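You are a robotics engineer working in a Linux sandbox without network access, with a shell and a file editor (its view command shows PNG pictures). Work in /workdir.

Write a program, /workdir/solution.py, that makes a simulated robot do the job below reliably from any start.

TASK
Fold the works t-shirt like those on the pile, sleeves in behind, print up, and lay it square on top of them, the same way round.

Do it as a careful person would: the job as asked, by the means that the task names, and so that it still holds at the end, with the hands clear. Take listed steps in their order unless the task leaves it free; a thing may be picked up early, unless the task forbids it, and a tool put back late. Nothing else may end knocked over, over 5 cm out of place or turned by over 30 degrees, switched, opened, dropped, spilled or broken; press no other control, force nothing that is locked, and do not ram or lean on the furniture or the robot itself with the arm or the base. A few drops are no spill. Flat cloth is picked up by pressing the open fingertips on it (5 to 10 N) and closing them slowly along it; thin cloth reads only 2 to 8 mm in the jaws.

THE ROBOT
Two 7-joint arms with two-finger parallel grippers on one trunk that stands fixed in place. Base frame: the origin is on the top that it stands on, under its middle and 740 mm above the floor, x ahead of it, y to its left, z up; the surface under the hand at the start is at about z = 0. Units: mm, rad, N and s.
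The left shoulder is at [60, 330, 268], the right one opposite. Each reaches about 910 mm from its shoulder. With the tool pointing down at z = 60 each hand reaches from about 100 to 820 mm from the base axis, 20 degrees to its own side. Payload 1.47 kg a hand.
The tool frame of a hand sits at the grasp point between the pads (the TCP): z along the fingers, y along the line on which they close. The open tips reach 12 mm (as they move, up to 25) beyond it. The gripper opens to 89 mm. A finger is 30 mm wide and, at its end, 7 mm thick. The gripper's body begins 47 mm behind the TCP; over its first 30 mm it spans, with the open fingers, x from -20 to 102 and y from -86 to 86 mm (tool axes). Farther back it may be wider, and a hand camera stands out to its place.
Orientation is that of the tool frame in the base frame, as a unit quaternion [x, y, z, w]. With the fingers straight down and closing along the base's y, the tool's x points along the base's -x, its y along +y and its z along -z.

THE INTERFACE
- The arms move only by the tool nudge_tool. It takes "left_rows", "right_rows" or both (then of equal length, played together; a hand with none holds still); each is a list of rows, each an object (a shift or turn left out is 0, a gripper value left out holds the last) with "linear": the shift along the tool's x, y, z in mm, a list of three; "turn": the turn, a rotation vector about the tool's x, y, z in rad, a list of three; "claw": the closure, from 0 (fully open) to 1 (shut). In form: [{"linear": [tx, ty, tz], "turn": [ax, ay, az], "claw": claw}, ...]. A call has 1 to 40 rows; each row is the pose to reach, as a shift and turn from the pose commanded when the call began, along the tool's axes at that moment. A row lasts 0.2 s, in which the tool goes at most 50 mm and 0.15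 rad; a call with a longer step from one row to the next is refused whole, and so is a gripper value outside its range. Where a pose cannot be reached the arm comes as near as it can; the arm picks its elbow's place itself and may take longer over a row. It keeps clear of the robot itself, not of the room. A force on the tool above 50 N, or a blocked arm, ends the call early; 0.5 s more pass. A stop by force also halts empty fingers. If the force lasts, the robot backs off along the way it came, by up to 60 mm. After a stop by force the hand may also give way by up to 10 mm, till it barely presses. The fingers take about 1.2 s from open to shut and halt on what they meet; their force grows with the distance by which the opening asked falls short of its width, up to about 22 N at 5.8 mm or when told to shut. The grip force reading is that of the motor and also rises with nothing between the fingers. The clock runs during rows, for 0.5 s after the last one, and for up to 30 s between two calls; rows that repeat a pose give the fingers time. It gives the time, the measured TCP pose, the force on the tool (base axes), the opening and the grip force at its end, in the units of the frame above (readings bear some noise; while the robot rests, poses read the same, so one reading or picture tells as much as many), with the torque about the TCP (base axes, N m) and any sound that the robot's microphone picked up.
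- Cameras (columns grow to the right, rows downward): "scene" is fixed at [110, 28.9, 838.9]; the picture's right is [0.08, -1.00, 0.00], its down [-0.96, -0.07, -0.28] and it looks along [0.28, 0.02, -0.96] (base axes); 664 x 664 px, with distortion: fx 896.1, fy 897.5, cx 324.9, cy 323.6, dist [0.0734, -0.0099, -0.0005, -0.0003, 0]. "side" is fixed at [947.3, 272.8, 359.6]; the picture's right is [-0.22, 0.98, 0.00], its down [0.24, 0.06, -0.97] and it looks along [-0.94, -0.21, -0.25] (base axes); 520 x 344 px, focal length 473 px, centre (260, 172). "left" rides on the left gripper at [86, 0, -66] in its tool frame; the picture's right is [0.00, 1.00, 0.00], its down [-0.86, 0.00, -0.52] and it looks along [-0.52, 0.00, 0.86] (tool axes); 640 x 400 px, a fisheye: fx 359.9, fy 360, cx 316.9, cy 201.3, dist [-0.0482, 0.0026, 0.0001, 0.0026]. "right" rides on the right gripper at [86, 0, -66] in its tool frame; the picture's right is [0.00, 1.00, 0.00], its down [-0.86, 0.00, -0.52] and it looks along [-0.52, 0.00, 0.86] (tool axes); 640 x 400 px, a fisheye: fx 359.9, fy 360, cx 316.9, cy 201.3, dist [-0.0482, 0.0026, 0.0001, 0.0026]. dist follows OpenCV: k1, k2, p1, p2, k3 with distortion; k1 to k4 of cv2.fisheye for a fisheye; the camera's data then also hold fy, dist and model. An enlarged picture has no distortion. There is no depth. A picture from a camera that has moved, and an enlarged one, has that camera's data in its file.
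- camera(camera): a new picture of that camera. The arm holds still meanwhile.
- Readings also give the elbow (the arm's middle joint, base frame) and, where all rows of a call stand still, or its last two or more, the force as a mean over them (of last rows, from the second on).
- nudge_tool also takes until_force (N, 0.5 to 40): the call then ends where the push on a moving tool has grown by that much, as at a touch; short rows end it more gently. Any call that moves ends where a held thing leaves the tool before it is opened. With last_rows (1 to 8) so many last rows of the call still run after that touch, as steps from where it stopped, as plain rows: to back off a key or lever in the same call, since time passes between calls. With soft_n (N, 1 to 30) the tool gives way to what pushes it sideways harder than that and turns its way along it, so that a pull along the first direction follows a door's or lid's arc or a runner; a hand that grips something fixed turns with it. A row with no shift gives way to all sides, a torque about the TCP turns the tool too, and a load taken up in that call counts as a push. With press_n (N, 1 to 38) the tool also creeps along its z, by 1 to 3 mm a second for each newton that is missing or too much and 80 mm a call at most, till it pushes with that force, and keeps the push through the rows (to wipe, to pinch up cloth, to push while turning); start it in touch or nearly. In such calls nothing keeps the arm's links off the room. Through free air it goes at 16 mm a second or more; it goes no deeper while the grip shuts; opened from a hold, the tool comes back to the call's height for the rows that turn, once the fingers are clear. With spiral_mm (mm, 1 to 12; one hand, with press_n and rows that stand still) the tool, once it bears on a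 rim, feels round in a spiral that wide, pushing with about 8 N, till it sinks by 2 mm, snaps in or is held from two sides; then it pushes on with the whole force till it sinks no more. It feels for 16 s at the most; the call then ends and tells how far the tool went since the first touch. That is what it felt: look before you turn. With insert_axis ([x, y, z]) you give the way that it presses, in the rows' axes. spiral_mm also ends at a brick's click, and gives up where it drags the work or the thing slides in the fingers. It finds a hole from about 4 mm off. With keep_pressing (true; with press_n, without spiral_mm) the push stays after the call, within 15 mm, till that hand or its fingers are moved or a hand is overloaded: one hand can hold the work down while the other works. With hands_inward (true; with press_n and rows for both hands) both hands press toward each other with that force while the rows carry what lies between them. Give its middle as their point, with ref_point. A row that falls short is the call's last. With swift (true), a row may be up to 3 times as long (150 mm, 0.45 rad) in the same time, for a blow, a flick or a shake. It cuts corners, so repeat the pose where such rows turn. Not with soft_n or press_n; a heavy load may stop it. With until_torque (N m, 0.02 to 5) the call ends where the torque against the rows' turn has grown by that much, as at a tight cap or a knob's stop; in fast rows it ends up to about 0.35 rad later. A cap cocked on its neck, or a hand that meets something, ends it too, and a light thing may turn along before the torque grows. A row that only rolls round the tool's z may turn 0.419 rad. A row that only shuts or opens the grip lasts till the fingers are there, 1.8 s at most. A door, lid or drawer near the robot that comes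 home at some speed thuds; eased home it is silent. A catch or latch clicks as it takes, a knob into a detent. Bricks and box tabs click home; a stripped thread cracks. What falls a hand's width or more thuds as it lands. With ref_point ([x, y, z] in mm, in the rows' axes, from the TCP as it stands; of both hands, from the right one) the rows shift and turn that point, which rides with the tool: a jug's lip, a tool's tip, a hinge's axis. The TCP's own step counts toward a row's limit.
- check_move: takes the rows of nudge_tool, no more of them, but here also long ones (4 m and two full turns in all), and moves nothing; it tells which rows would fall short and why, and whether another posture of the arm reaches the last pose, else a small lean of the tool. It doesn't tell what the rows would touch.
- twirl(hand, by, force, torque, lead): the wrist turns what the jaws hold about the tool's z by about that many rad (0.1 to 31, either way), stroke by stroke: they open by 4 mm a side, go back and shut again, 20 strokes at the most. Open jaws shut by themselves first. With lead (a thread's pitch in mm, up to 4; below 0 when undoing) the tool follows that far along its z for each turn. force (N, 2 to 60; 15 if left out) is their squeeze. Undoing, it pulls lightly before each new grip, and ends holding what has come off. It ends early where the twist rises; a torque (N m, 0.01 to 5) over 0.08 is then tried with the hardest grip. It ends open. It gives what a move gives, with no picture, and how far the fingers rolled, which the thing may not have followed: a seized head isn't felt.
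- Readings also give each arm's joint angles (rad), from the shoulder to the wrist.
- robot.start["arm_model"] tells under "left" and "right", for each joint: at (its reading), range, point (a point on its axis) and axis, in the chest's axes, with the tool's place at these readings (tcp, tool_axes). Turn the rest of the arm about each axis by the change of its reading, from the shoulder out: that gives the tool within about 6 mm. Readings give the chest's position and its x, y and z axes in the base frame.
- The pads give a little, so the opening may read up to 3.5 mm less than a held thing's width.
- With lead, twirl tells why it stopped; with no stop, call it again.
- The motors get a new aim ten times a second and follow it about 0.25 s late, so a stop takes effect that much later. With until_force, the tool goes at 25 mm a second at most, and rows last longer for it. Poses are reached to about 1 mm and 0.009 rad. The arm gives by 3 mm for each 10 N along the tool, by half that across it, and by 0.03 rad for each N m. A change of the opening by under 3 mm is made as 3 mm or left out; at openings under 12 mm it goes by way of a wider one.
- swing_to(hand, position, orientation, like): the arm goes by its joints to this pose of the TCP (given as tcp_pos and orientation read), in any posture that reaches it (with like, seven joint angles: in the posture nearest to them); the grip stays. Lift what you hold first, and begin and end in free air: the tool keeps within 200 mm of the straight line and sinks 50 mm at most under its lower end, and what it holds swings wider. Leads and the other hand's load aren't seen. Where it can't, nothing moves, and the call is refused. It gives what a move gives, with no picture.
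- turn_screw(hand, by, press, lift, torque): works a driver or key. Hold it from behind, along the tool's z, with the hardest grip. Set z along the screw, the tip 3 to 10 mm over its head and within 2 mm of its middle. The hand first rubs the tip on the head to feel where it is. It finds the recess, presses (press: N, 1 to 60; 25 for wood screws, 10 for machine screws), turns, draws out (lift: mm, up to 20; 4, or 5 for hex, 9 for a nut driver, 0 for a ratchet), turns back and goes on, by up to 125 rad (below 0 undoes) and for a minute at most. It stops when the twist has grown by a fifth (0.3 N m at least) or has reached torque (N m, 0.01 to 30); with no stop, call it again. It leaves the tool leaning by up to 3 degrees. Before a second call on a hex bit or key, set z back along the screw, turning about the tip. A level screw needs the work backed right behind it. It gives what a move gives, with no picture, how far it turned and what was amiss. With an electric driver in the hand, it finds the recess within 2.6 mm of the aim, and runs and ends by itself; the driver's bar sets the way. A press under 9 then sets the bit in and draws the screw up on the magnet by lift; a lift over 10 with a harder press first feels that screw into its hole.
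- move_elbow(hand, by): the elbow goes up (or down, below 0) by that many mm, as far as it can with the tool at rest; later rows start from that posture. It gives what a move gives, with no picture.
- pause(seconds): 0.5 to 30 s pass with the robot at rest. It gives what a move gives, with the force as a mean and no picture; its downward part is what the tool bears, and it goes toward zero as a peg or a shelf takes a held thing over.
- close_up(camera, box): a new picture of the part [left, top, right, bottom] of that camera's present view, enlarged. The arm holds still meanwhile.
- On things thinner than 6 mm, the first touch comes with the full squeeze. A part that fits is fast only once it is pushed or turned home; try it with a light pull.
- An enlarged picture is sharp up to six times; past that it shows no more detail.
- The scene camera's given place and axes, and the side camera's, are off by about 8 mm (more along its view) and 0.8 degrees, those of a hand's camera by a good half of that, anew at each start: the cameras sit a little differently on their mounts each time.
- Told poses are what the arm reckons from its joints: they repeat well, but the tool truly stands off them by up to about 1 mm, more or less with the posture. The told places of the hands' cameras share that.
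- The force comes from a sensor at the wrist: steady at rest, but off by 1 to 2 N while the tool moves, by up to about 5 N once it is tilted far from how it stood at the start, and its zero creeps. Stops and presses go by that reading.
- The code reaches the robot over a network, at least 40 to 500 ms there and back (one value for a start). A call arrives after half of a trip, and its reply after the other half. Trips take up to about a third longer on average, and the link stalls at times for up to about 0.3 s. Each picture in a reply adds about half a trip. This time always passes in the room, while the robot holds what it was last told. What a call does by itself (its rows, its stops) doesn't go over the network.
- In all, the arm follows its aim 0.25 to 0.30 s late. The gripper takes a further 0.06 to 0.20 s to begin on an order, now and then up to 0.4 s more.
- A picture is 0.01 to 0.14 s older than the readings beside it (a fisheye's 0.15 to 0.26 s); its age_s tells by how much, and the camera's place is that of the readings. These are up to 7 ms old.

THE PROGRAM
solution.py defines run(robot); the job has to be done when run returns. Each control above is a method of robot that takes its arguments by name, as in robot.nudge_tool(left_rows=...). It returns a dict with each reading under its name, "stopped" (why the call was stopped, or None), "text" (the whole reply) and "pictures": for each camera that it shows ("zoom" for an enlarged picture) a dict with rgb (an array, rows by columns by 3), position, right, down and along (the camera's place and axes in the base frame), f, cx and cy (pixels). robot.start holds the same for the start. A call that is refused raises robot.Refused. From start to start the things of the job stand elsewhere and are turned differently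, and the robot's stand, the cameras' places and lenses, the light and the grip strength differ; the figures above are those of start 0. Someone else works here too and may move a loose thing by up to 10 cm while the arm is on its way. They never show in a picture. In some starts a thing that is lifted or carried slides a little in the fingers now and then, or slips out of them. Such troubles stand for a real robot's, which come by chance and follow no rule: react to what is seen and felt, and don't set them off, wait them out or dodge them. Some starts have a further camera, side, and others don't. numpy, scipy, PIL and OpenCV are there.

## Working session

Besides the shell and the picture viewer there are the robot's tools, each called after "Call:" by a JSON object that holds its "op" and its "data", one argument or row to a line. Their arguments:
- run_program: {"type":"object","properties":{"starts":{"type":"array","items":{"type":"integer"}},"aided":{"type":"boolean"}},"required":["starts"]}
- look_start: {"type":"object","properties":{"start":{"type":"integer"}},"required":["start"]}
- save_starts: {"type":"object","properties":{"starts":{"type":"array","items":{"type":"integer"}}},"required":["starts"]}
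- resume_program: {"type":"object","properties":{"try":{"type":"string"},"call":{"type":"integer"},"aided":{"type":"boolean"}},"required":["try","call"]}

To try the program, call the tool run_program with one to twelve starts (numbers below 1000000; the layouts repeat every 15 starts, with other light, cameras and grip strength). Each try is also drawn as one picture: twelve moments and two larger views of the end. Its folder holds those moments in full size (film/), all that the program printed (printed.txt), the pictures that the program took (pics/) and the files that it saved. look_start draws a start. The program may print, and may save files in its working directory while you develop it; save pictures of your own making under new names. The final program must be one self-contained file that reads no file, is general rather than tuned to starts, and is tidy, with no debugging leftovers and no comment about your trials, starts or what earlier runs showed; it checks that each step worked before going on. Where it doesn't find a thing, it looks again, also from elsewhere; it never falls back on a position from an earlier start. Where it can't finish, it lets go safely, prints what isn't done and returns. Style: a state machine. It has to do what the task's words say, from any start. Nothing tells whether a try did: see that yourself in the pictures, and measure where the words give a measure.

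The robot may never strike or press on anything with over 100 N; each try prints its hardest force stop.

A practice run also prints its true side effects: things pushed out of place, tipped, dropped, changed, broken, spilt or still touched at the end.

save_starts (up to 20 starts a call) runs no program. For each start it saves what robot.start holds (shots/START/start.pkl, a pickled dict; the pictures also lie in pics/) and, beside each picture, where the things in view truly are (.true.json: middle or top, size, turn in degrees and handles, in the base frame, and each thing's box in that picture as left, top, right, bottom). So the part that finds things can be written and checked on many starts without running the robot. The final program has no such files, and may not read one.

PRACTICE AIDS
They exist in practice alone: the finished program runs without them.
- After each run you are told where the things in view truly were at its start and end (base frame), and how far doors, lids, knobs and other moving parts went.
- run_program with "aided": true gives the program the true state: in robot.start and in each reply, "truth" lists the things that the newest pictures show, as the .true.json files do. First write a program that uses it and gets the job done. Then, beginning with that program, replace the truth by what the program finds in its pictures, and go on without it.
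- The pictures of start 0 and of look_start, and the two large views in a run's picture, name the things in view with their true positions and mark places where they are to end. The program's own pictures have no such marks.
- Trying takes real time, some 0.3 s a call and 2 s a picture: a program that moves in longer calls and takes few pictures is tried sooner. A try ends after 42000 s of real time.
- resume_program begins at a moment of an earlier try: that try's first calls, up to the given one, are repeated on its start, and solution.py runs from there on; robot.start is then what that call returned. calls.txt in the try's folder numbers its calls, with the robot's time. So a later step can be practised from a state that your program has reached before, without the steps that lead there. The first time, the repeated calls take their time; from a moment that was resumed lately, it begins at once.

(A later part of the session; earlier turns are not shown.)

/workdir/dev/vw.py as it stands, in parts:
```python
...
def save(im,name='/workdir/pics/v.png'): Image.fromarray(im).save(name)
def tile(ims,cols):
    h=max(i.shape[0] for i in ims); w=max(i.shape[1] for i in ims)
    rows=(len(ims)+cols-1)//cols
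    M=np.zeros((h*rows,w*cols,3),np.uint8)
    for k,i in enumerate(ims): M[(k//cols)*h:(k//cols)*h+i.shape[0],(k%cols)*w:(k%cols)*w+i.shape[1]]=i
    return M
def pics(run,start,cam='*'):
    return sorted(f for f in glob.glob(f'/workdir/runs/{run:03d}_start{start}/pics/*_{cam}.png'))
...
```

View /workdir/pics/v.png

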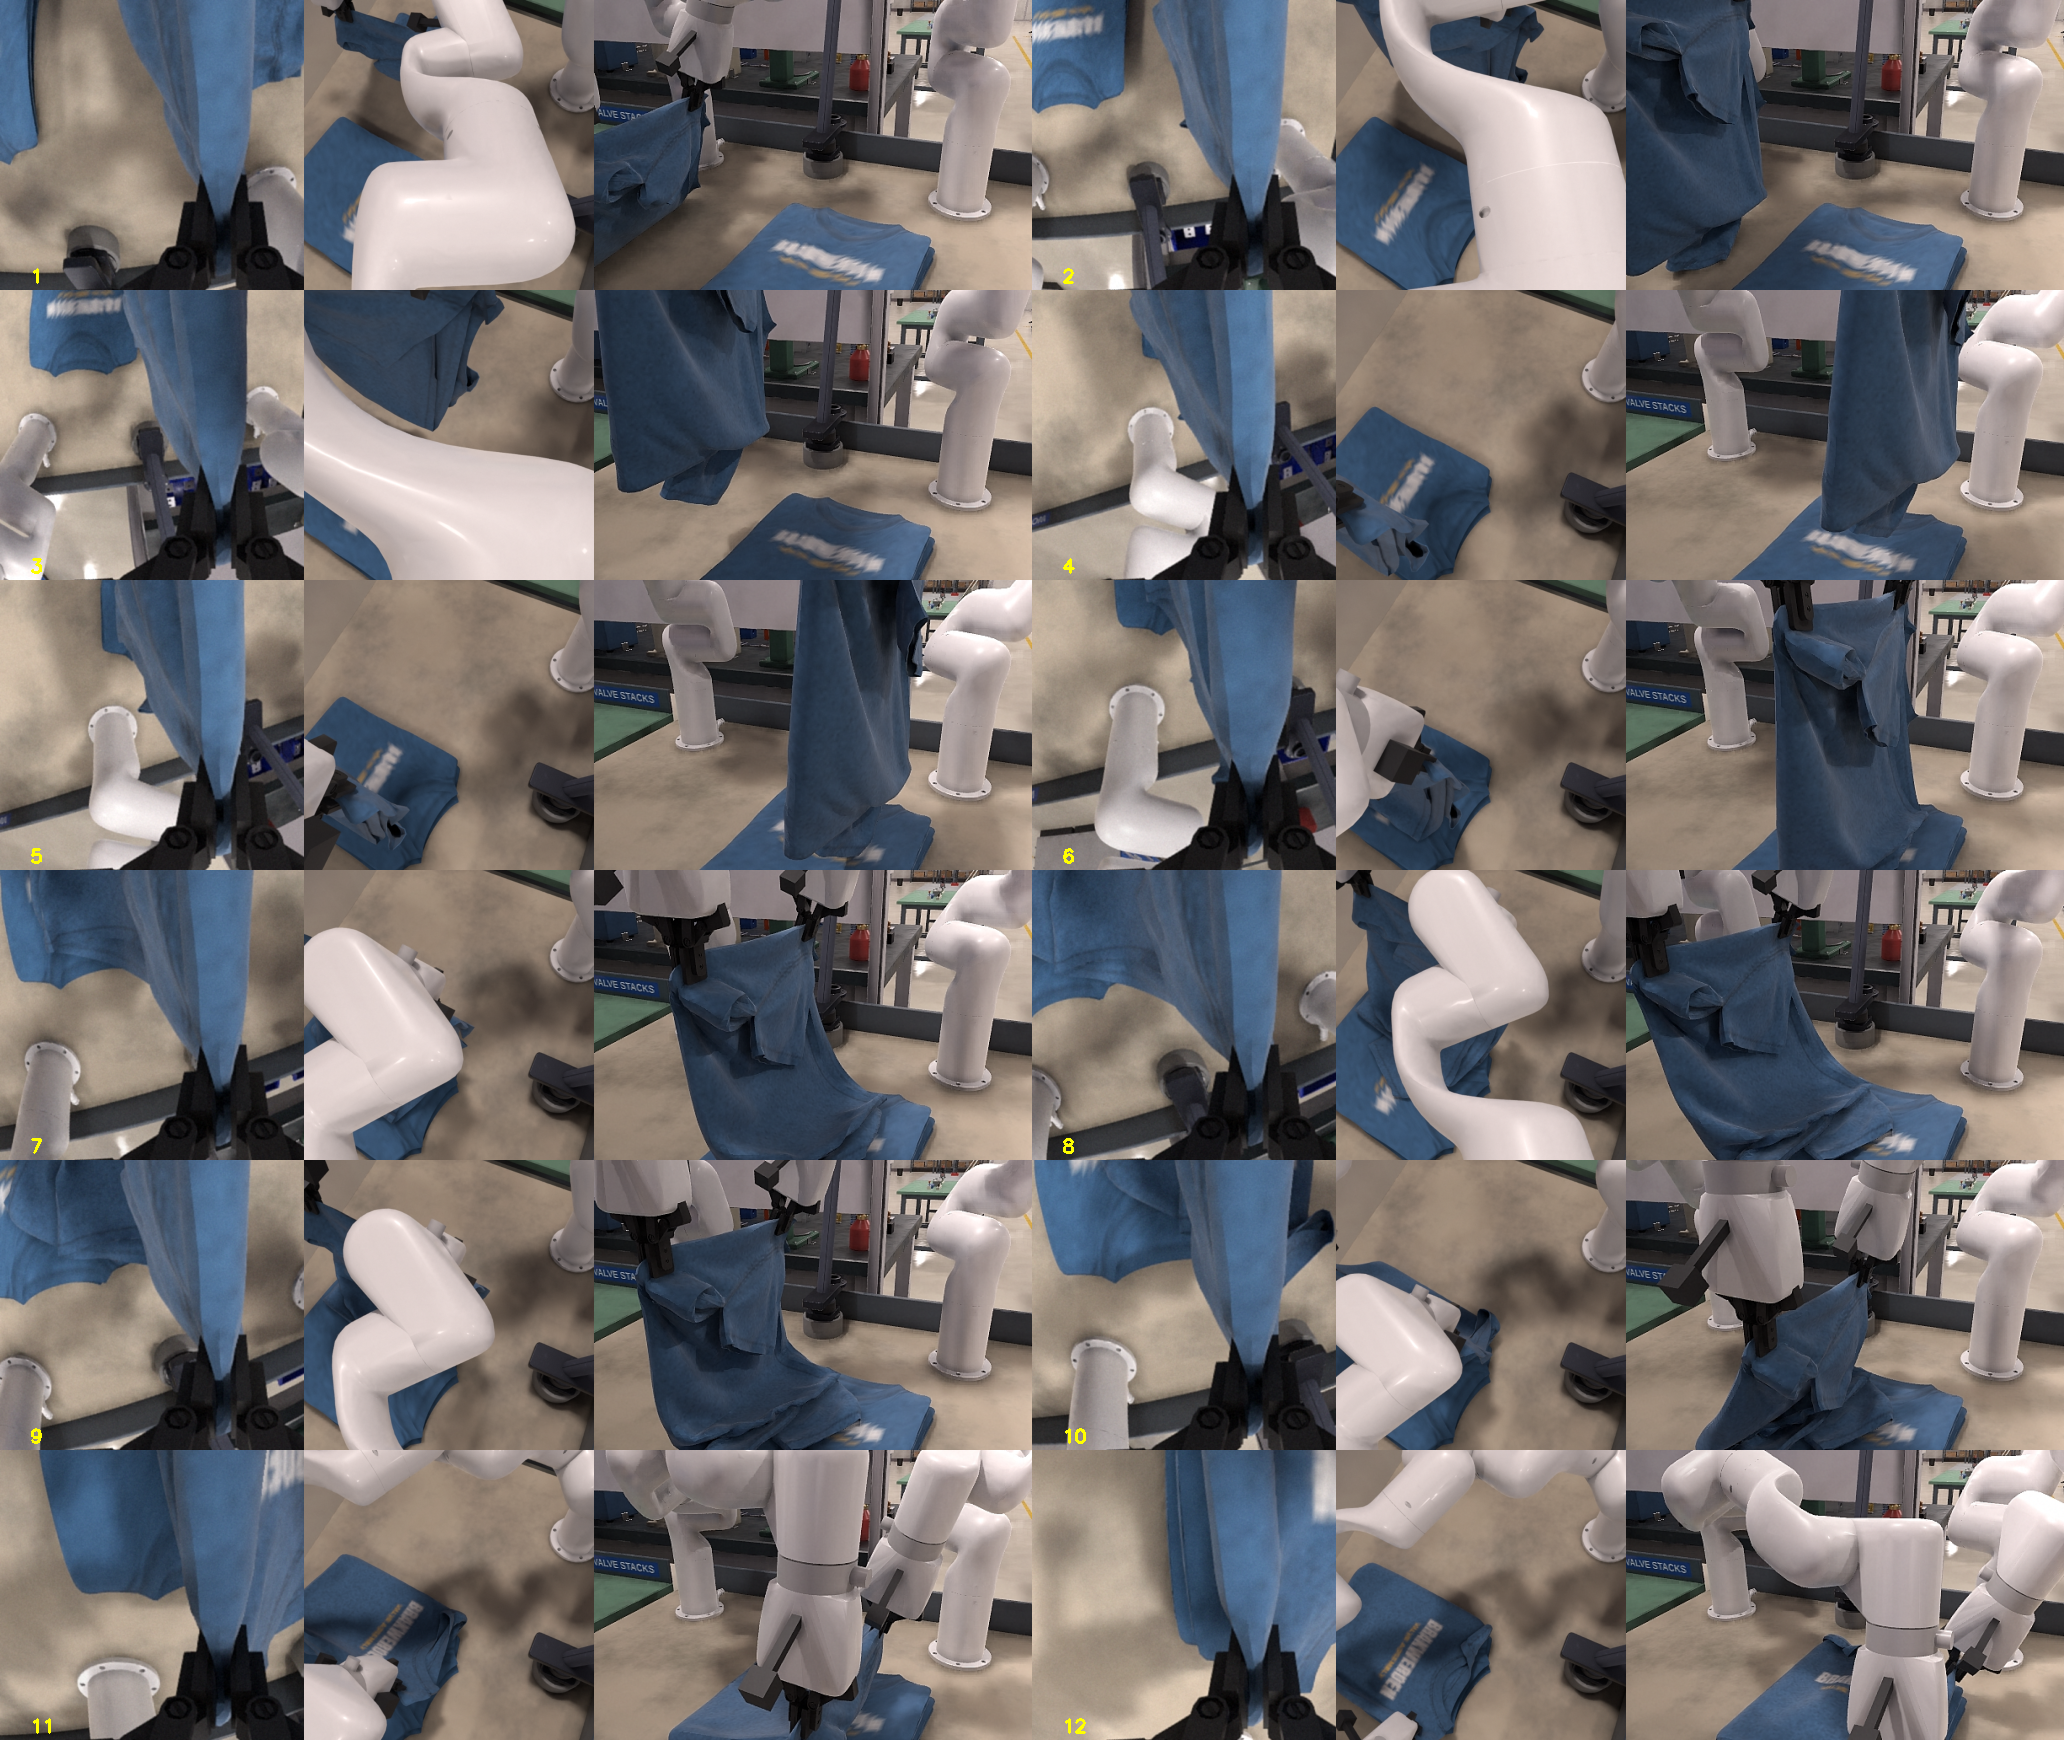

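```bash
cd /workdir && cat > /tmp/f.py <<'E'
from vw import *
r,s=28,76
R=lambda f:np.array(Image.open(f).convert('RGB'))
L,S,D=pics(r,s,'left'),pics(r,s,'scene'),pics(r,s,'side')
br=lambda i:np.clip(i.astype(float)*1.7-15,0,255).astype(np.uint8)
up=lambda i,h=420:br(cv2.resize(i,(int(i.shape[1]*h/i.shape[0]),h),interpolation=cv2.INTER_CUBIC))
a=np.hstack([up(R(L[9])[:280,:420]),up(R(L[10])[:280,200:620])])
b=np.hstack([up(R(S[k])[y:y+240,x:x+240]) for k,x,y in((10,230,280),(11,200,330),(12,200,330))])
c=np.hstack([up(R(D[k])[170:344,150:410]) for k in (8,9)])
save(tile([a,b,c],1))
E
dev/py /tmp/f.py
```

```text
(no output)
```

View /workdir/pics/v.png

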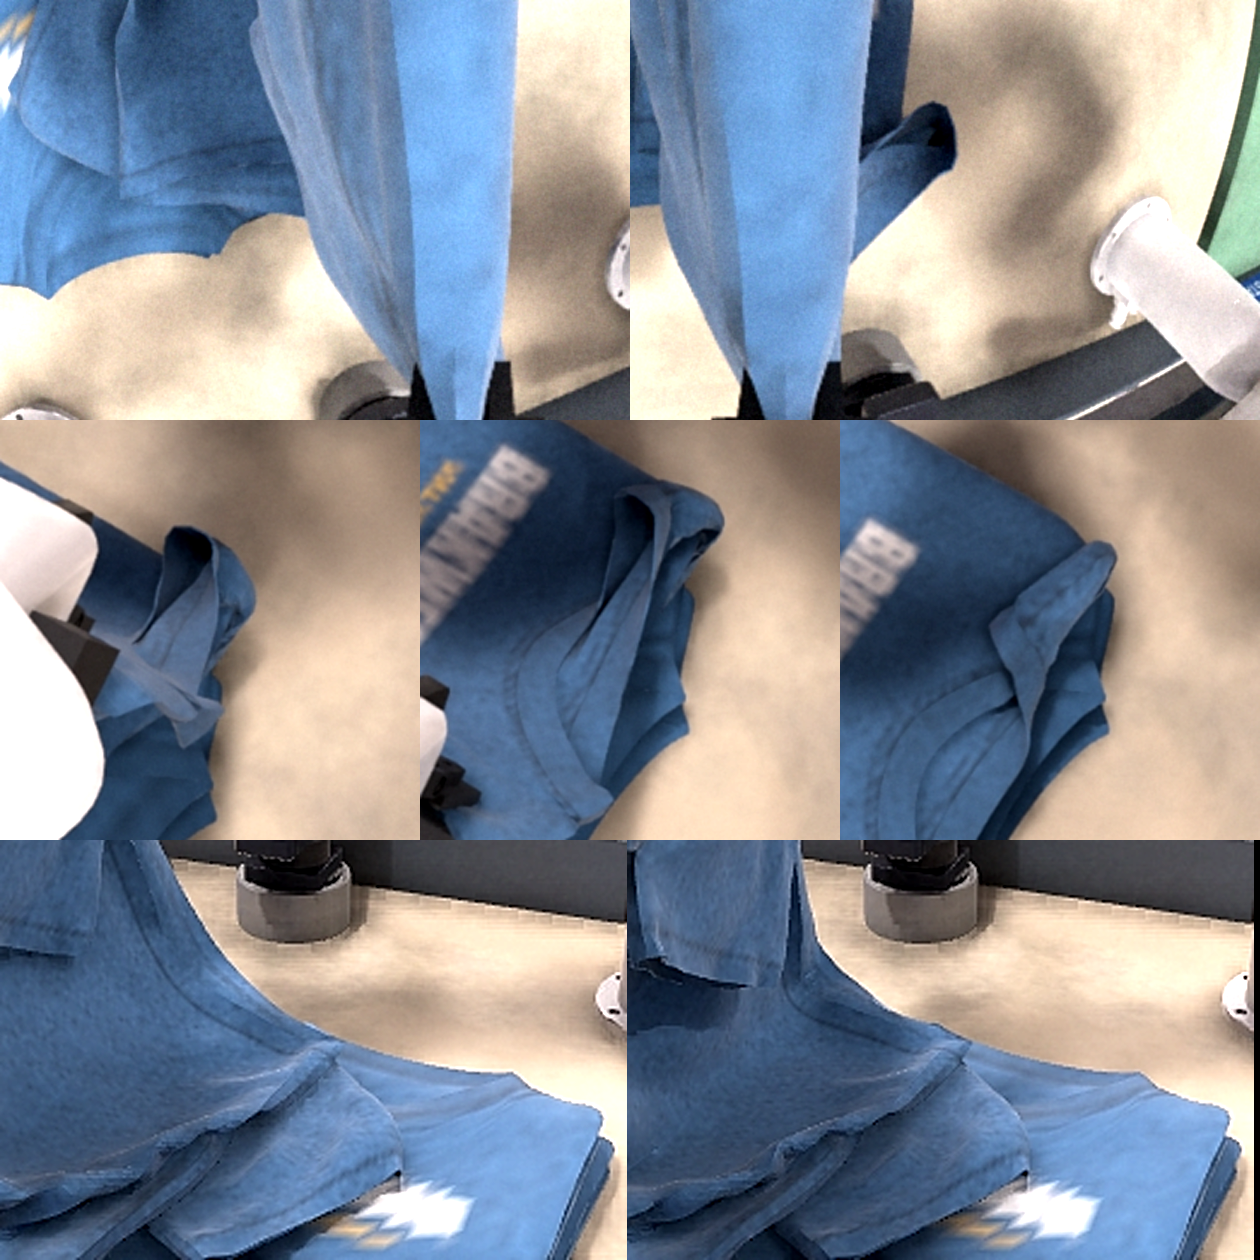

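```bash
cd /workdir; ls; ls dev; wc -l dev/main.py
```

```text
dev
pics
runs
shots
solution.py
start0
arm.py
build.py
cal.py
collar.py
dry.sh
e1.py
e2.py
e3.py
e4.py
e5.py
e6.py
e7.py
e8.py
edge.py
fake.py
fake2.py
fake3.py
fl.py
hf.py
hm.py
lib.py
log.txt
main.py
main12.py
main14.py
main15.py
main18.py
main19.py
main20.py
main22.py
main23.py
main24.py
mk.sh
pk.py
pleat.py
py
rs.py
see.py
steps.py
vw.py
934 dev/main.py
```

```bash
cd /workdir; sed -n 1,520p dev/main.py
```

```text
"""Fold the t-shirt like those on the pile and lay it square on top of them.

The shirt is held up taut by both shoulders, so that it hangs out flat, and is laid down with a reversal that leaves its
lower half underneath. It is then pinched on the line of the left side fold and lifted, so that this side and its sleeve
drop behind, and is laid on the pile with a second reversal that leaves the right side underneath. The right arm does
not reach the pile's place, so the left hand slides the pile in for this and back afterwards.

Lengths are in mm, angles in degrees. A hand's pose is [x, y, z, yaw, lean towards x, lean towards y].
On the shirt, v runs from the top of the collar to the hem and u from its middle to the robot's left.
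"""
import re
from contextlib import suppress
from itertools import combinations

import cv2
import numpy as np
from scipy.optimize import least_squares
from scipy.spatial.transform import Rotation

HANDS = ("left", "right")
SIDE = {"left": 1, "right": -1}
SHOULDER = {"left": np.array([60.0, 330, 268]), "right": np.array([60.0, -330, 268])}
YAW_MIDDLE = {"left": 152.0, "right": -175.0}   # yaw, from the arm's bearing, with the last joint in mid range
FINGERS_DOWN = np.diag([-1.0, 1.0, -1.0])
WIDE_OPEN = 89.0
CLEAR_OF_BASE = 106.0   # from an arm's first axis to its own fingertips
TIP = 24.0              # from the TCP to the tips of the shut fingers
CAMERA_AHEAD = {"left": 180, "right": -180}     # yaw with the camera on the far side of the fingers

SHIRT_LENGTH = 672.0
PRINT_V = 141.0                     # the middle of the print's white line
CUFF_TO_MIDDLE = 316.0              # from the left cuff's upper corner to the collar, as the shirt lies
SHOULDER_GRIP = 162.0               # from the collar to each shoulder's grip, as the shirt lies
SHOULDER_V, TAUT_SPAN = 58.0, 410.0
SLOPE_V, SLOPE_U = 20.0, 120.0      # a point of the shoulder's edge, half way from the collar to the sleeve
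FOLDED = np.array([362.0, 286.0])   # length and width of a folded shirt
PILE_TOP, FOLDED_TOP = 39.0, 56.0
TOLERANCE = 25.0

COLLAR_AT = np.array([225.0, -300.0])           # where the collar is laid in the first fold
PILE_AT, PILE_TURN = np.array([395.0, 130.0]), -9.0     # where both arms work well over the pile
MOST_SETBACKS = 4

RES, FAR, LEFT = 1.5, 690.0, 1050.0             # the top view: mm a cell, and its first cell
GRID = np.stack(np.meshgrid(np.arange(FAR, 40, -RES), np.arange(LEFT, -800, -RES), indexing="ij"), -1)
#DEV<
import time
LOG = open("log.txt", "w")
T0 = time.time()
TUNE = {}
DRY = 0
def say(*a):
    print(*a, file=LOG, flush=True)
def rd(v):
    return np.round(np.asarray(v, float)).astype(int).tolist()
#DEV>


class Setback(Exception):
    """A step did not work out."""


# ---------------------------------------------------------------- geometry

def norm(v):
    return np.linalg.norm(v, axis=-1)


def unit(v):
    return np.asarray(v, float) / norm(v)


def bearing(v):
    return np.degrees(np.arctan2(v[1], v[0]))


def way(degrees):
    return np.array([np.cos(np.radians(degrees)), np.sin(np.radians(degrees))])


def nearest_turn(degrees, to, period=360):
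    return to + (degrees - to + period / 2) % period - period / 2


def pose(xy, z, yaw, lean=(0, 0)):
    return np.array([xy[0], xy[1], z, yaw, lean[0], lean[1]], float)


def shifted(q, xy=(0, 0), z=0):
    return q + [xy[0], xy[1], z, 0, 0, 0]


def axes(q):
    tilt = Rotation.from_rotvec(np.radians([q[5], -q[4], 0]))
    return (tilt * Rotation.from_euler("z", q[3], degrees=True)).as_matrix() @ FINGERS_DOWN


def wrist(hand, q):
    """The middle of the wrist, from the shoulder."""
    z = axes(q)[:, 2]
    w = q[:3] - 247 * z - SHOULDER[hand]
    return w - 76 * unit(w - (w @ z) * z)


def elbow_x(hand, q):
    w = wrist(hand, q)
    d, level = norm(w), norm(w[:2])
    rise = np.arctan2(w[2], level) + np.arccos(np.clip((298 ** 2 + d * d - 351 ** 2) / (2 * 298 * d), -1, 1))
    return SHOULDER[hand][0] + 298 * np.cos(rise) * w[0] / level


def eased(hand, q):
    """The pose, leaned so that the arm reaches it and the elbow stays off the back of the bench."""
    q = q.copy()
    out = unit(q[:2] - SHOULDER[hand][:2])
    while elbow_x(hand, q) < -60 and q[4:] @ out > -40:
        q[4:] -= out
    while norm(wrist(hand, q)) > 632 and q[4:] @ out < 110:
        q[4:] += out
    return q


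def holding(hand, xy, z, yaw, lean=(0, 0)):
    """A pose with the fingertips at the given point."""
    q = pose(xy, z, yaw, lean)
    for _ in range(3):
        q[:3] = np.r_[xy, z] - TIP * axes(q)[:, 2]
        q = eased(hand, q)
    return q


def pinching(hand, xy, z, yaw):
    """A pose with both fingertips on the surface at height z, leaned only about the line on which they close."""
    ahead = way(yaw) * np.sign(way(yaw)[0])
    back = max(np.clip((260 - xy[0]) / 4, 0, 22), np.clip((230 - norm(xy - SHOULDER[hand][:2])) / 3.6, 0, 35))
    for lean in [-back] if back else range(0, 50, 5):
        q = pose(xy, z + 28, yaw, lean * ahead)
        if norm(wrist(hand, q)) < 630:
            break
    R = axes(q)
    q[2] = z - TIP * R[2, 2] + 15 * abs(R[2, 0])
    q[:2] -= 12 * R[:2, 2]
    return q


# ---------------------------------------------------------------- seeing

def camera_frame(picture):
    return np.array([picture["right"], picture["down"], picture["along"]], float).T


def corrected(picture, error):
    """The picture with its camera put right by a mount error: a shift in mm and a turn in tenths of a degree."""
    R = camera_frame(picture)
    right, down, along = (R @ Rotation.from_rotvec(np.radians(error[3:] / 10)).as_matrix()).T
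    return dict(picture, position=picture["position"] + R @ error[:3], right=right, down=down, along=along)


def project(picture, points):
    """Columns and rows of points in a hand camera's fisheye picture."""
    x, y, z = np.moveaxis((points - picture["position"]) @ camera_frame(picture), -1, 0)
    r = np.hypot(x, y) + 1e-9
    t = np.arctan2(r, z)
    scale = t * np.polyval([*picture["dist"][::-1], 1], t * t) / r
    column = np.where(t < 1.25, picture["cx"] + picture["f"] * x * scale, -1e4)
    return column.astype(np.float32), (picture["cy"] + picture["fy"] * y * scale).astype(np.float32)


def square(n):
    return np.ones((n, n), np.uint8)


class View:
    """A picture laid out on the level plane at height z, as if seen from above."""

    def __init__(self, picture, z):
        columns, rows = project(picture, np.dstack([GRID, np.full(GRID.shape[:2], z)]))
        rgb = cv2.remap(picture["rgb"], columns, rows, cv2.INTER_LINEAR).astype(np.float32)
        red, green, blue = np.moveaxis(cv2.GaussianBlur(rgb, (0, 0), 0.8), -1, 0)
        self.light = (red + green + blue) / 3
        self.whiteness = np.minimum(red, blue)
        bluish = (blue - red > 0.1 * (blue + red + 20)) & (blue > green)
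        self.cloth = cv2.morphologyEx(np.uint8(bluish), cv2.MORPH_OPEN, square(3))


def outlines(*views, least=30000):
    """The outlines of the cloth that any of the views shows."""
    cloth = np.max([view.cloth for view in views], axis=0)
    found = cv2.findContours(cloth, cv2.RETR_EXTERNAL, cv2.CHAIN_APPROX_NONE)[0]
    return [GRID[c[:, 0, 1], c[:, 0, 0]] for c in found if cv2.contourArea(c) * RES ** 2 > least]


def area(outline):
    return cv2.contourArea(outline.astype(np.float32))


def middle(outline):
    m = cv2.moments(outline.astype(np.float32))
    return np.array([m["m10"], m["m01"]]) / m["m00"]


def outline_near(xy, *views):
    return min(outlines(*views), key=lambda outline: norm(middle(outline) - xy), default=None)


def furthest(points, degrees):
    return points[np.argmax(points @ way(degrees))]


def shoulder_edges(outline):
    """The points of the shirt's near edge at which its shoulders are taken, or None if it has no such edge."""
    from_cuff = norm(outline - furthest(outline, 120))
    if from_cuff.max() < CUFF_TO_MIDDLE + SHOULDER_GRIP + 50:
        return None
    left, collar, right = [furthest(outline[abs(from_cuff - CUFF_TO_MIDDLE - offset) < RES], 185)
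                           for offset in (-SHOULDER_GRIP, 0, SHOULDER_GRIP)]
    straight = norm(collar - (left + right) / 2) < 45 and abs(bearing(left - right) - 90) < 35
    return {"left": left, "right": right} if straight else None


class Box:
    """A rectangle on the table. Its size is [along, across] its bearing."""

    def __init__(self, centre, turn, size):
        self.centre, self.turn, self.size = np.asarray(centre, float), turn, np.asarray(size, float)
        self.axes = np.array([way(turn), way(turn + 90)])

    @classmethod
    def around(cls, points, turn=None):
        if turn is None:
            turn = nearest_turn(cv2.minAreaRect(points.astype(np.float32))[2], 0, 90)
        frame = cls((0, 0), turn, (0, 0))
        low, high = frame.local(points).min(0), frame.local(points).max(0)
        return cls(frame.point(*(low + high) / 2), turn, high - low)

    def local(self, points):
        return (points - self.centre) @ self.axes.T

    def point(self, along, across):
        return self.centre + np.array([along, across]) @ self.axes

    def outline(self):
        return np.array([self.point(*self.size * corner / 2) for corner in ((1, 1), (1, -1), (-1, -1), (-1, 1))])

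    def __repr__(self): return f"Box({rd(self.centre)} {self.turn:.1f} {rd(self.size)})"  #DEV


def unlike_pile(outline):
    """By how much area an outline differs from a folded shirt's rectangle."""
    return abs(area(outline) - FOLDED.prod()) + Box.around(outline).size.prod() - area(outline)


def filled(outline):
    mask = np.zeros(GRID.shape[:2], np.uint8)
    return cv2.fillPoly(mask, [np.int32(([FAR, LEFT] - outline)[:, ::-1] / RES + 0.5)], 1)


def lettering(view, outline):
    """The box of the print's white line inside an outline, or None if it does not show whole."""
    inside = cv2.erode(filled(outline), square(7)) > 0
    contrast = view.whiteness / (cv2.medianBlur(np.uint8(view.whiteness), 75) + 5.0)
    dark, bright = np.percentile(contrast[inside], [50, 99.5])
    white = np.uint8(inside & (contrast > (dark + bright) / 2))
    words = cv2.morphologyEx(white, cv2.MORPH_CLOSE, np.ones((3, 11), np.uint8))
    n, labels, stats, _ = cv2.connectedComponentsWithStats(words)
    if n < 2 or bright < 1.5 * dark:
        return None
    points = GRID[labels == 1 + np.argmax(stats[1:, cv2.CC_STAT_AREA])]
    box = Box.around(points, nearest_turn(bearing(np.linalg.eigh(np.cov(points.T))[1][:, 0]), 0, 180))
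    return box if box.size[1] > 165 else None


def displaced(view, outline, xy):
    """Whether a close view of a spot shows bare table just inside an outline, or cloth just outside it."""
    if not view.cloth.any():
        return True
    shape, away = filled(outline), norm(GRID - xy)
    depth = RES * cv2.distanceTransform(shape, cv2.DIST_L2, 3)
    with_print = cv2.morphologyEx(view.cloth, cv2.MORPH_CLOSE, square(31)) > 0
    table = ~with_print & (view.light > np.median(view.light[with_print]))
    bare = table & (away < 250) & (depth > 12) & (depth < 42)
    beyond = RES * cv2.distanceTransform(1 - filled(cv2.convexHull(np.float32(outline))[:, 0]), cv2.DIST_L2, 3)
    stray = (view.cloth > 0) & (away < 120) & (beyond > 15) & (beyond < 60)
    say("   displaced", round(bare.sum() * RES ** 2), round(stray.sum() * RES ** 2))  #DEV
    if DRY: return False  #DEV
    return (bare | stray).sum() * RES ** 2 > 900


def shared_points(a, b):
    """Spots on the cloth that two views both show, at their places in each."""
    def texture(view):
        log = np.log(view.light + 20)
        return np.clip(128 + 500 * (log - cv2.GaussianBlur(log, (0, 0), 8)), 0, 255).astype(np.uint8)

    clear = cv2.erode(((a.light > 45) & (b.light > 45)).astype(np.uint8), square(21)) & cv2.dilate(a.cloth, square(9))
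    first, second = texture(a), texture(b)
    p = cv2.goodFeaturesToTrack(first, 150, 0.03, 10, mask=clear, blockSize=7)
    if p is None:
        return np.zeros((2, 0, 2))
    q, found, _ = cv2.calcOpticalFlowPyrLK(first, second, p, None, winSize=(21, 21), maxLevel=3)
    back = cv2.calcOpticalFlowPyrLK(second, first, q, None, winSize=(21, 21), maxLevel=3)[0]
    good = (found[:, 0] > 0) & (norm(back - p)[:, 0] < 0.5)
    return [FAR, LEFT] - RES * np.array([p[good, 0, ::-1], q[good, 0, ::-1]])


def mount_errors(shots, z=10):
    """The errors of the hand cameras' mounts with which the rays to shared spots meet best."""
    views = [View(picture, z) for _, picture in shots]
    pairs = [(i, j, *shared_points(views[i], views[j])) for i, j in combinations(range(len(shots)), 2)]

    def rays(k, xy, errors):
        hand, told = shots[k]
        true = corrected(told, errors.reshape(2, 6)[HANDS.index(hand)])
        d = (np.c_[xy, np.full(len(xy), z)] - told["position"]) @ camera_frame(told) @ camera_frame(true).T
        slope = d[:, :2] / d[:, 2:]
        return true["position"][:2] + slope * (z - true["position"][2]), slope

    def misfit(errors):
        parts = [np.tile(errors / 40, 100)]     # small errors are likelier; spread out, this escapes the robust loss
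        for i, j, in_i, in_j in pairs:
            (p, s), (q, t) = rays(i, in_i, errors), rays(j, in_j, errors)
            gap, spread = p - q, s - t
            rise = -(gap * spread).sum(1) / ((spread ** 2).sum(1) + 0.001)
            parts.append((gap + rise[:, None] * spread).ravel() / 3)
        return np.concatenate(parts)

    return dict(zip(HANDS, least_squares(misfit, np.zeros(12), loss="cauchy").x.reshape(2, 6)))


# ---------------------------------------------------------------- moving

def between(start, end, speed):
    """For each hand, the poses of the rows of a straight move."""
    rows = 1
    for hand in end:
        d = end[hand] - start[hand]
        turns = [Rotation.from_matrix(axes(start[hand] + s * d)) for s in np.linspace(0, 1, 9)]
        turn = 8 * max((a.inv() * b).magnitude() for a, b in zip(turns, turns[1:]))
        rows = max(rows, int(np.ceil(norm(d[:3]) / (0.2 * speed))), int(np.ceil(turn / 0.145)))
    return {hand: list(np.linspace(start[hand], end[hand], rows + 1)[1:]) for hand in end}


class Arms:
    """Moves the hands by poses in the base frame and keeps the newest readings."""

    def __init__(self, robot):
        self.robot = robot
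        self.readings = dict(robot.start)
        self.yaw = {hand: YAW_MIDDLE[hand] + bearing(self.position(hand) - SHOULDER[hand]) for hand in HANDS}
        self.trail = None   # while the hands hold the shirt, the poses that they have gone through
        self.calls = 0  #DEV

    def call(self, control, **arguments):
        self.calls += 1  #DEV
        try:
            reply = getattr(self.robot, control)(**arguments)
        except self.robot.Refused as refusal:
            raise Setback(f"a move was refused ({refusal})") from None
        self.readings.update(reply)
        if control not in ("camera", "check_move"): self.log(control[:5], reply)  #DEV
        return reply

    def position(self, hand):
        return np.array(self.readings[hand + "_tcp_pos"], float)

    def rotation(self, hand):
        return Rotation.from_quat(self.readings[hand + "_orientation"]).as_matrix()

    def force(self, hand):
        return np.array(self.readings[hand + "_wrist_force"], float)

    def width(self, hand):
        return self.readings[hand + "_grip_width"]

    def at(self, hand):
        p, R = self.position(hand), self.rotation(hand)
        level = norm(R[:2, 2])
        lean = R[:2, 2] / max(level, 1e-9) * np.degrees(np.arctan2(level, -R[2, 2]))
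        upright = axes(pose(p, 0, 0, lean)).T @ R
        return pose(p, p[2], nearest_turn(-bearing(upright[:, 0]), self.yaw[hand]), lean)

    def row(self, hand, q, opening):
        R = self.rotation(hand)
        row = {"linear": (R.T @ (q[:3] - self.position(hand))).tolist(),
               "turn": Rotation.from_matrix(R.T @ axes(q)).as_rotvec().tolist()}
        return row if opening is None else dict(row, claw=1 - opening / WIDE_OPEN)

    def play(self, paths, opening=None, **options):
        """Runs through a pose a row. After a row that falls short it carries on from where the hands are."""
        shortfalls = 0
        while any(paths.values()):
            rows = {hand + "_rows": [self.row(hand, q, opening) for q in path[:40]] for hand, path in paths.items()}
            reply = self.call("nudge_tool", **rows, **options)
            ends = [why for key, why in reply.items() if "out of reach" in key]
            stop = reply["stopped"]
            if stop and "left the tool" in stop and self.trail is None:     # open jaws came off a touch
                ends, stop = ends + [stop], None
            short = [int(row) for why in ends + [stop or ""] for row in re.findall(r"row (\d+)", why)[:1]]
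            done = min(short + [len(path[:40]) for path in paths.values()])
            self.yaw.update({hand: path[done - 1][3] for hand, path in paths.items()})
            if self.trail is not None:
                self.trail += [{hand: path[k] for hand, path in paths.items()} for k in range(done)]
            shortfalls += bool(short)
            if stop or shortfalls > 8:
                raise Setback(f"a move ended early ({stop or 'out of reach'})")
            paths = {hand: path[done:] for hand, path in paths.items()}
            if short and any(paths.values()):
                link = between({hand: self.at(hand) for hand in paths},
                               {hand: path[:2][-1] for hand, path in paths.items()}, 200)
                paths = {hand: link[hand] + path[2:] for hand, path in paths.items()}

    def go(self, *goals, speed=230, opening=None, **options):
        """Moves straight from goal to goal. Each gives a pose for the same hands."""
        start = {hand: self.at(hand) for hand in goals[0]}
        paths = {hand: [] for hand in start}
        for goal in goals:
            end = {hand: eased(hand, q) if q[2] > 100 else q for hand, q in goal.items()}
            for hand, part in between(start, end, speed).items():
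                paths[hand] += part
            start = end
        self.play(paths, opening, **options)

    def swing(self, hand, q, elbow_out=0.0):
        """Goes to a pose by the joints, into the posture with the elbow up, or so many rad out to the right."""
        q = eased(hand, q)
        towards, sign = bearing(wrist(hand, q)), -1 if hand == "left" else 1
        like = [sign * (np.radians(towards) - elbow_out), elbow_out / 2, sign * elbow_out, 1.7, 0, 1.4,
                -sign * np.radians(q[3] - towards - YAW_MIDDLE[hand])]
        self.call("swing_to", hand=hand, position=q[:3].tolist(), like=[float(v) for v in like],
                  orientation=Rotation.from_matrix(axes(q)).as_quat().tolist())
        self.yaw[hand] = q[3]

    def reaches(self, hand, q):
        path = between({hand: self.at(hand)}, {hand: q}, 230)[hand]
        rows = [self.row(hand, step, None) for step in path]
        return "fall short" not in self.call("check_move", **{hand + "_rows": rows})["text"]

    def raise_elbows(self, behind_x=-70):
        """Brings an elbow that has drifted towards the back of the bench up again."""
        for hand in HANDS:
            if self.readings[hand + "_elbow"][0] < behind_x:
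                self.call("move_elbow", hand=hand, by=80)

    def picture(self, hand):
        picture = self.call("camera", camera=hand)["pictures"][hand]
        return dict(picture, position=np.array(picture["position"], float))

    def hover(self, grips, opening):
        """Brings the hands over their grips. A right elbow that reaches far goes out, to leave the left arm room."""
        for hand, q in grips.items():
            y = max(q[1], 0) if hand == "left" else min(q[1], -100)
            self.swing(hand, pose((max(q[0], 280), y), 210, q[3], q[4:]), float(hand == "right" and q[0] > 450))
        self.raise_elbows(-20)
        self.go({hand: shifted(q, z=90) for hand, q in grips.items()}, opening=opening)
        self.raise_elbows()

    def pinch(self, grips, opening, press):
        self.go({hand: shifted(q, z=45) for hand, q in grips.items()})
        self.raise_elbows()
        self.go({hand: shifted(q, z=7) for hand, q in grips.items()}, speed=100)
        rows = [{"claw": 1 - opening / WIDE_OPEN}] * 3 + [{"claw": 1.0}]
        if DRY: self.trail = []; return self.call("nudge_tool", **{hand + "_rows": rows for hand in grips})  #DEV
        self.call("nudge_tool", **{hand + "_rows": rows for hand in grips}, press_n=press)
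        self.trail = [{hand: shifted(q, z=5) for hand, q in grips.items()}]
        self.check_hold()

    def check_hold(self):
        for hand in HANDS:
            if DRY: return  #DEV
            if self.width(hand) < 1:
                raise Setback(f"the {hand} hand holds no cloth")

    def carry(self, *goals, speed):
        if TUNE.get("film") and len(goals) > 1: return [(self.carry(g, speed=speed), self.snap("scene", "left", "side")) for g in goals]  #DEV
        self.go(*goals, speed=speed)
        self.check_hold()

    def tighten(self, tension, most):
        """Moves the hands apart until the cloth between them pulls so hard, or begins to slide. Returns by how much."""
        apart = unit(self.position("left") - self.position("right"))
        gone, before, step, sliding = 0.0, 0.0, 0.0, False
        while gone < most and not sliding:
            if DRY: return 20  #DEV
            pull = (self.force("right") - self.force("left")) @ apart / 2
            say("   tension", round(gone), round(pull, 1), round(norm(self.position("left") - self.position("right"))))  #DEV
            sliding = before > 1 and pull - before < 0.03 * step
            if pull > tension - 0.35 and not sliding:
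                break
            step = -5 if sliding else np.clip((tension - pull) / 0.15, 6, 14)
            self.carry({hand: shifted(self.at(hand), SIDE[hand] * step / 2 * apart[:2]) for hand in HANDS}, speed=100)
            gone, before = gone + step, pull
        return gone

    def stroke(self, start, end, press):
        """Presses the fingertips down and draws them along."""
        self.go({hand: shifted(q, z=45) for hand, q in start.items()})
        self.go(start, speed=100)
        self.play({hand: [start[hand]] * 6 + path for hand, path in between(start, end, 40).items()}, press_n=press)
        self.go({hand: shifted(self.at(hand), z=70) for hand in end})

    def release(self):
        """Opens both hands and draws them off the cloth."""
        def drawn_back(q, by):
            back = by * unit([0, 0, 0.3] - axes(q)[:, 2])
            return shifted(q, back[:2], back[2])

        self.trail = None
        self.go(*[{hand: drawn_back(self.at(hand), by) for hand in HANDS} for by in (0, 8, 31, 70)], opening=45)

    def let_go(self):
        """Takes the shirt back the way it came, sets it down and lifts the hands clear."""
        if self.trail is not None:
            with suppress(Setback):
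                self.go(*self.trail[::-1])
            with suppress(Setback):
                self.release()
        for hand in HANDS:
            with suppress(Setback):
                q = self.at(hand)
                if q[2] < 200:
```

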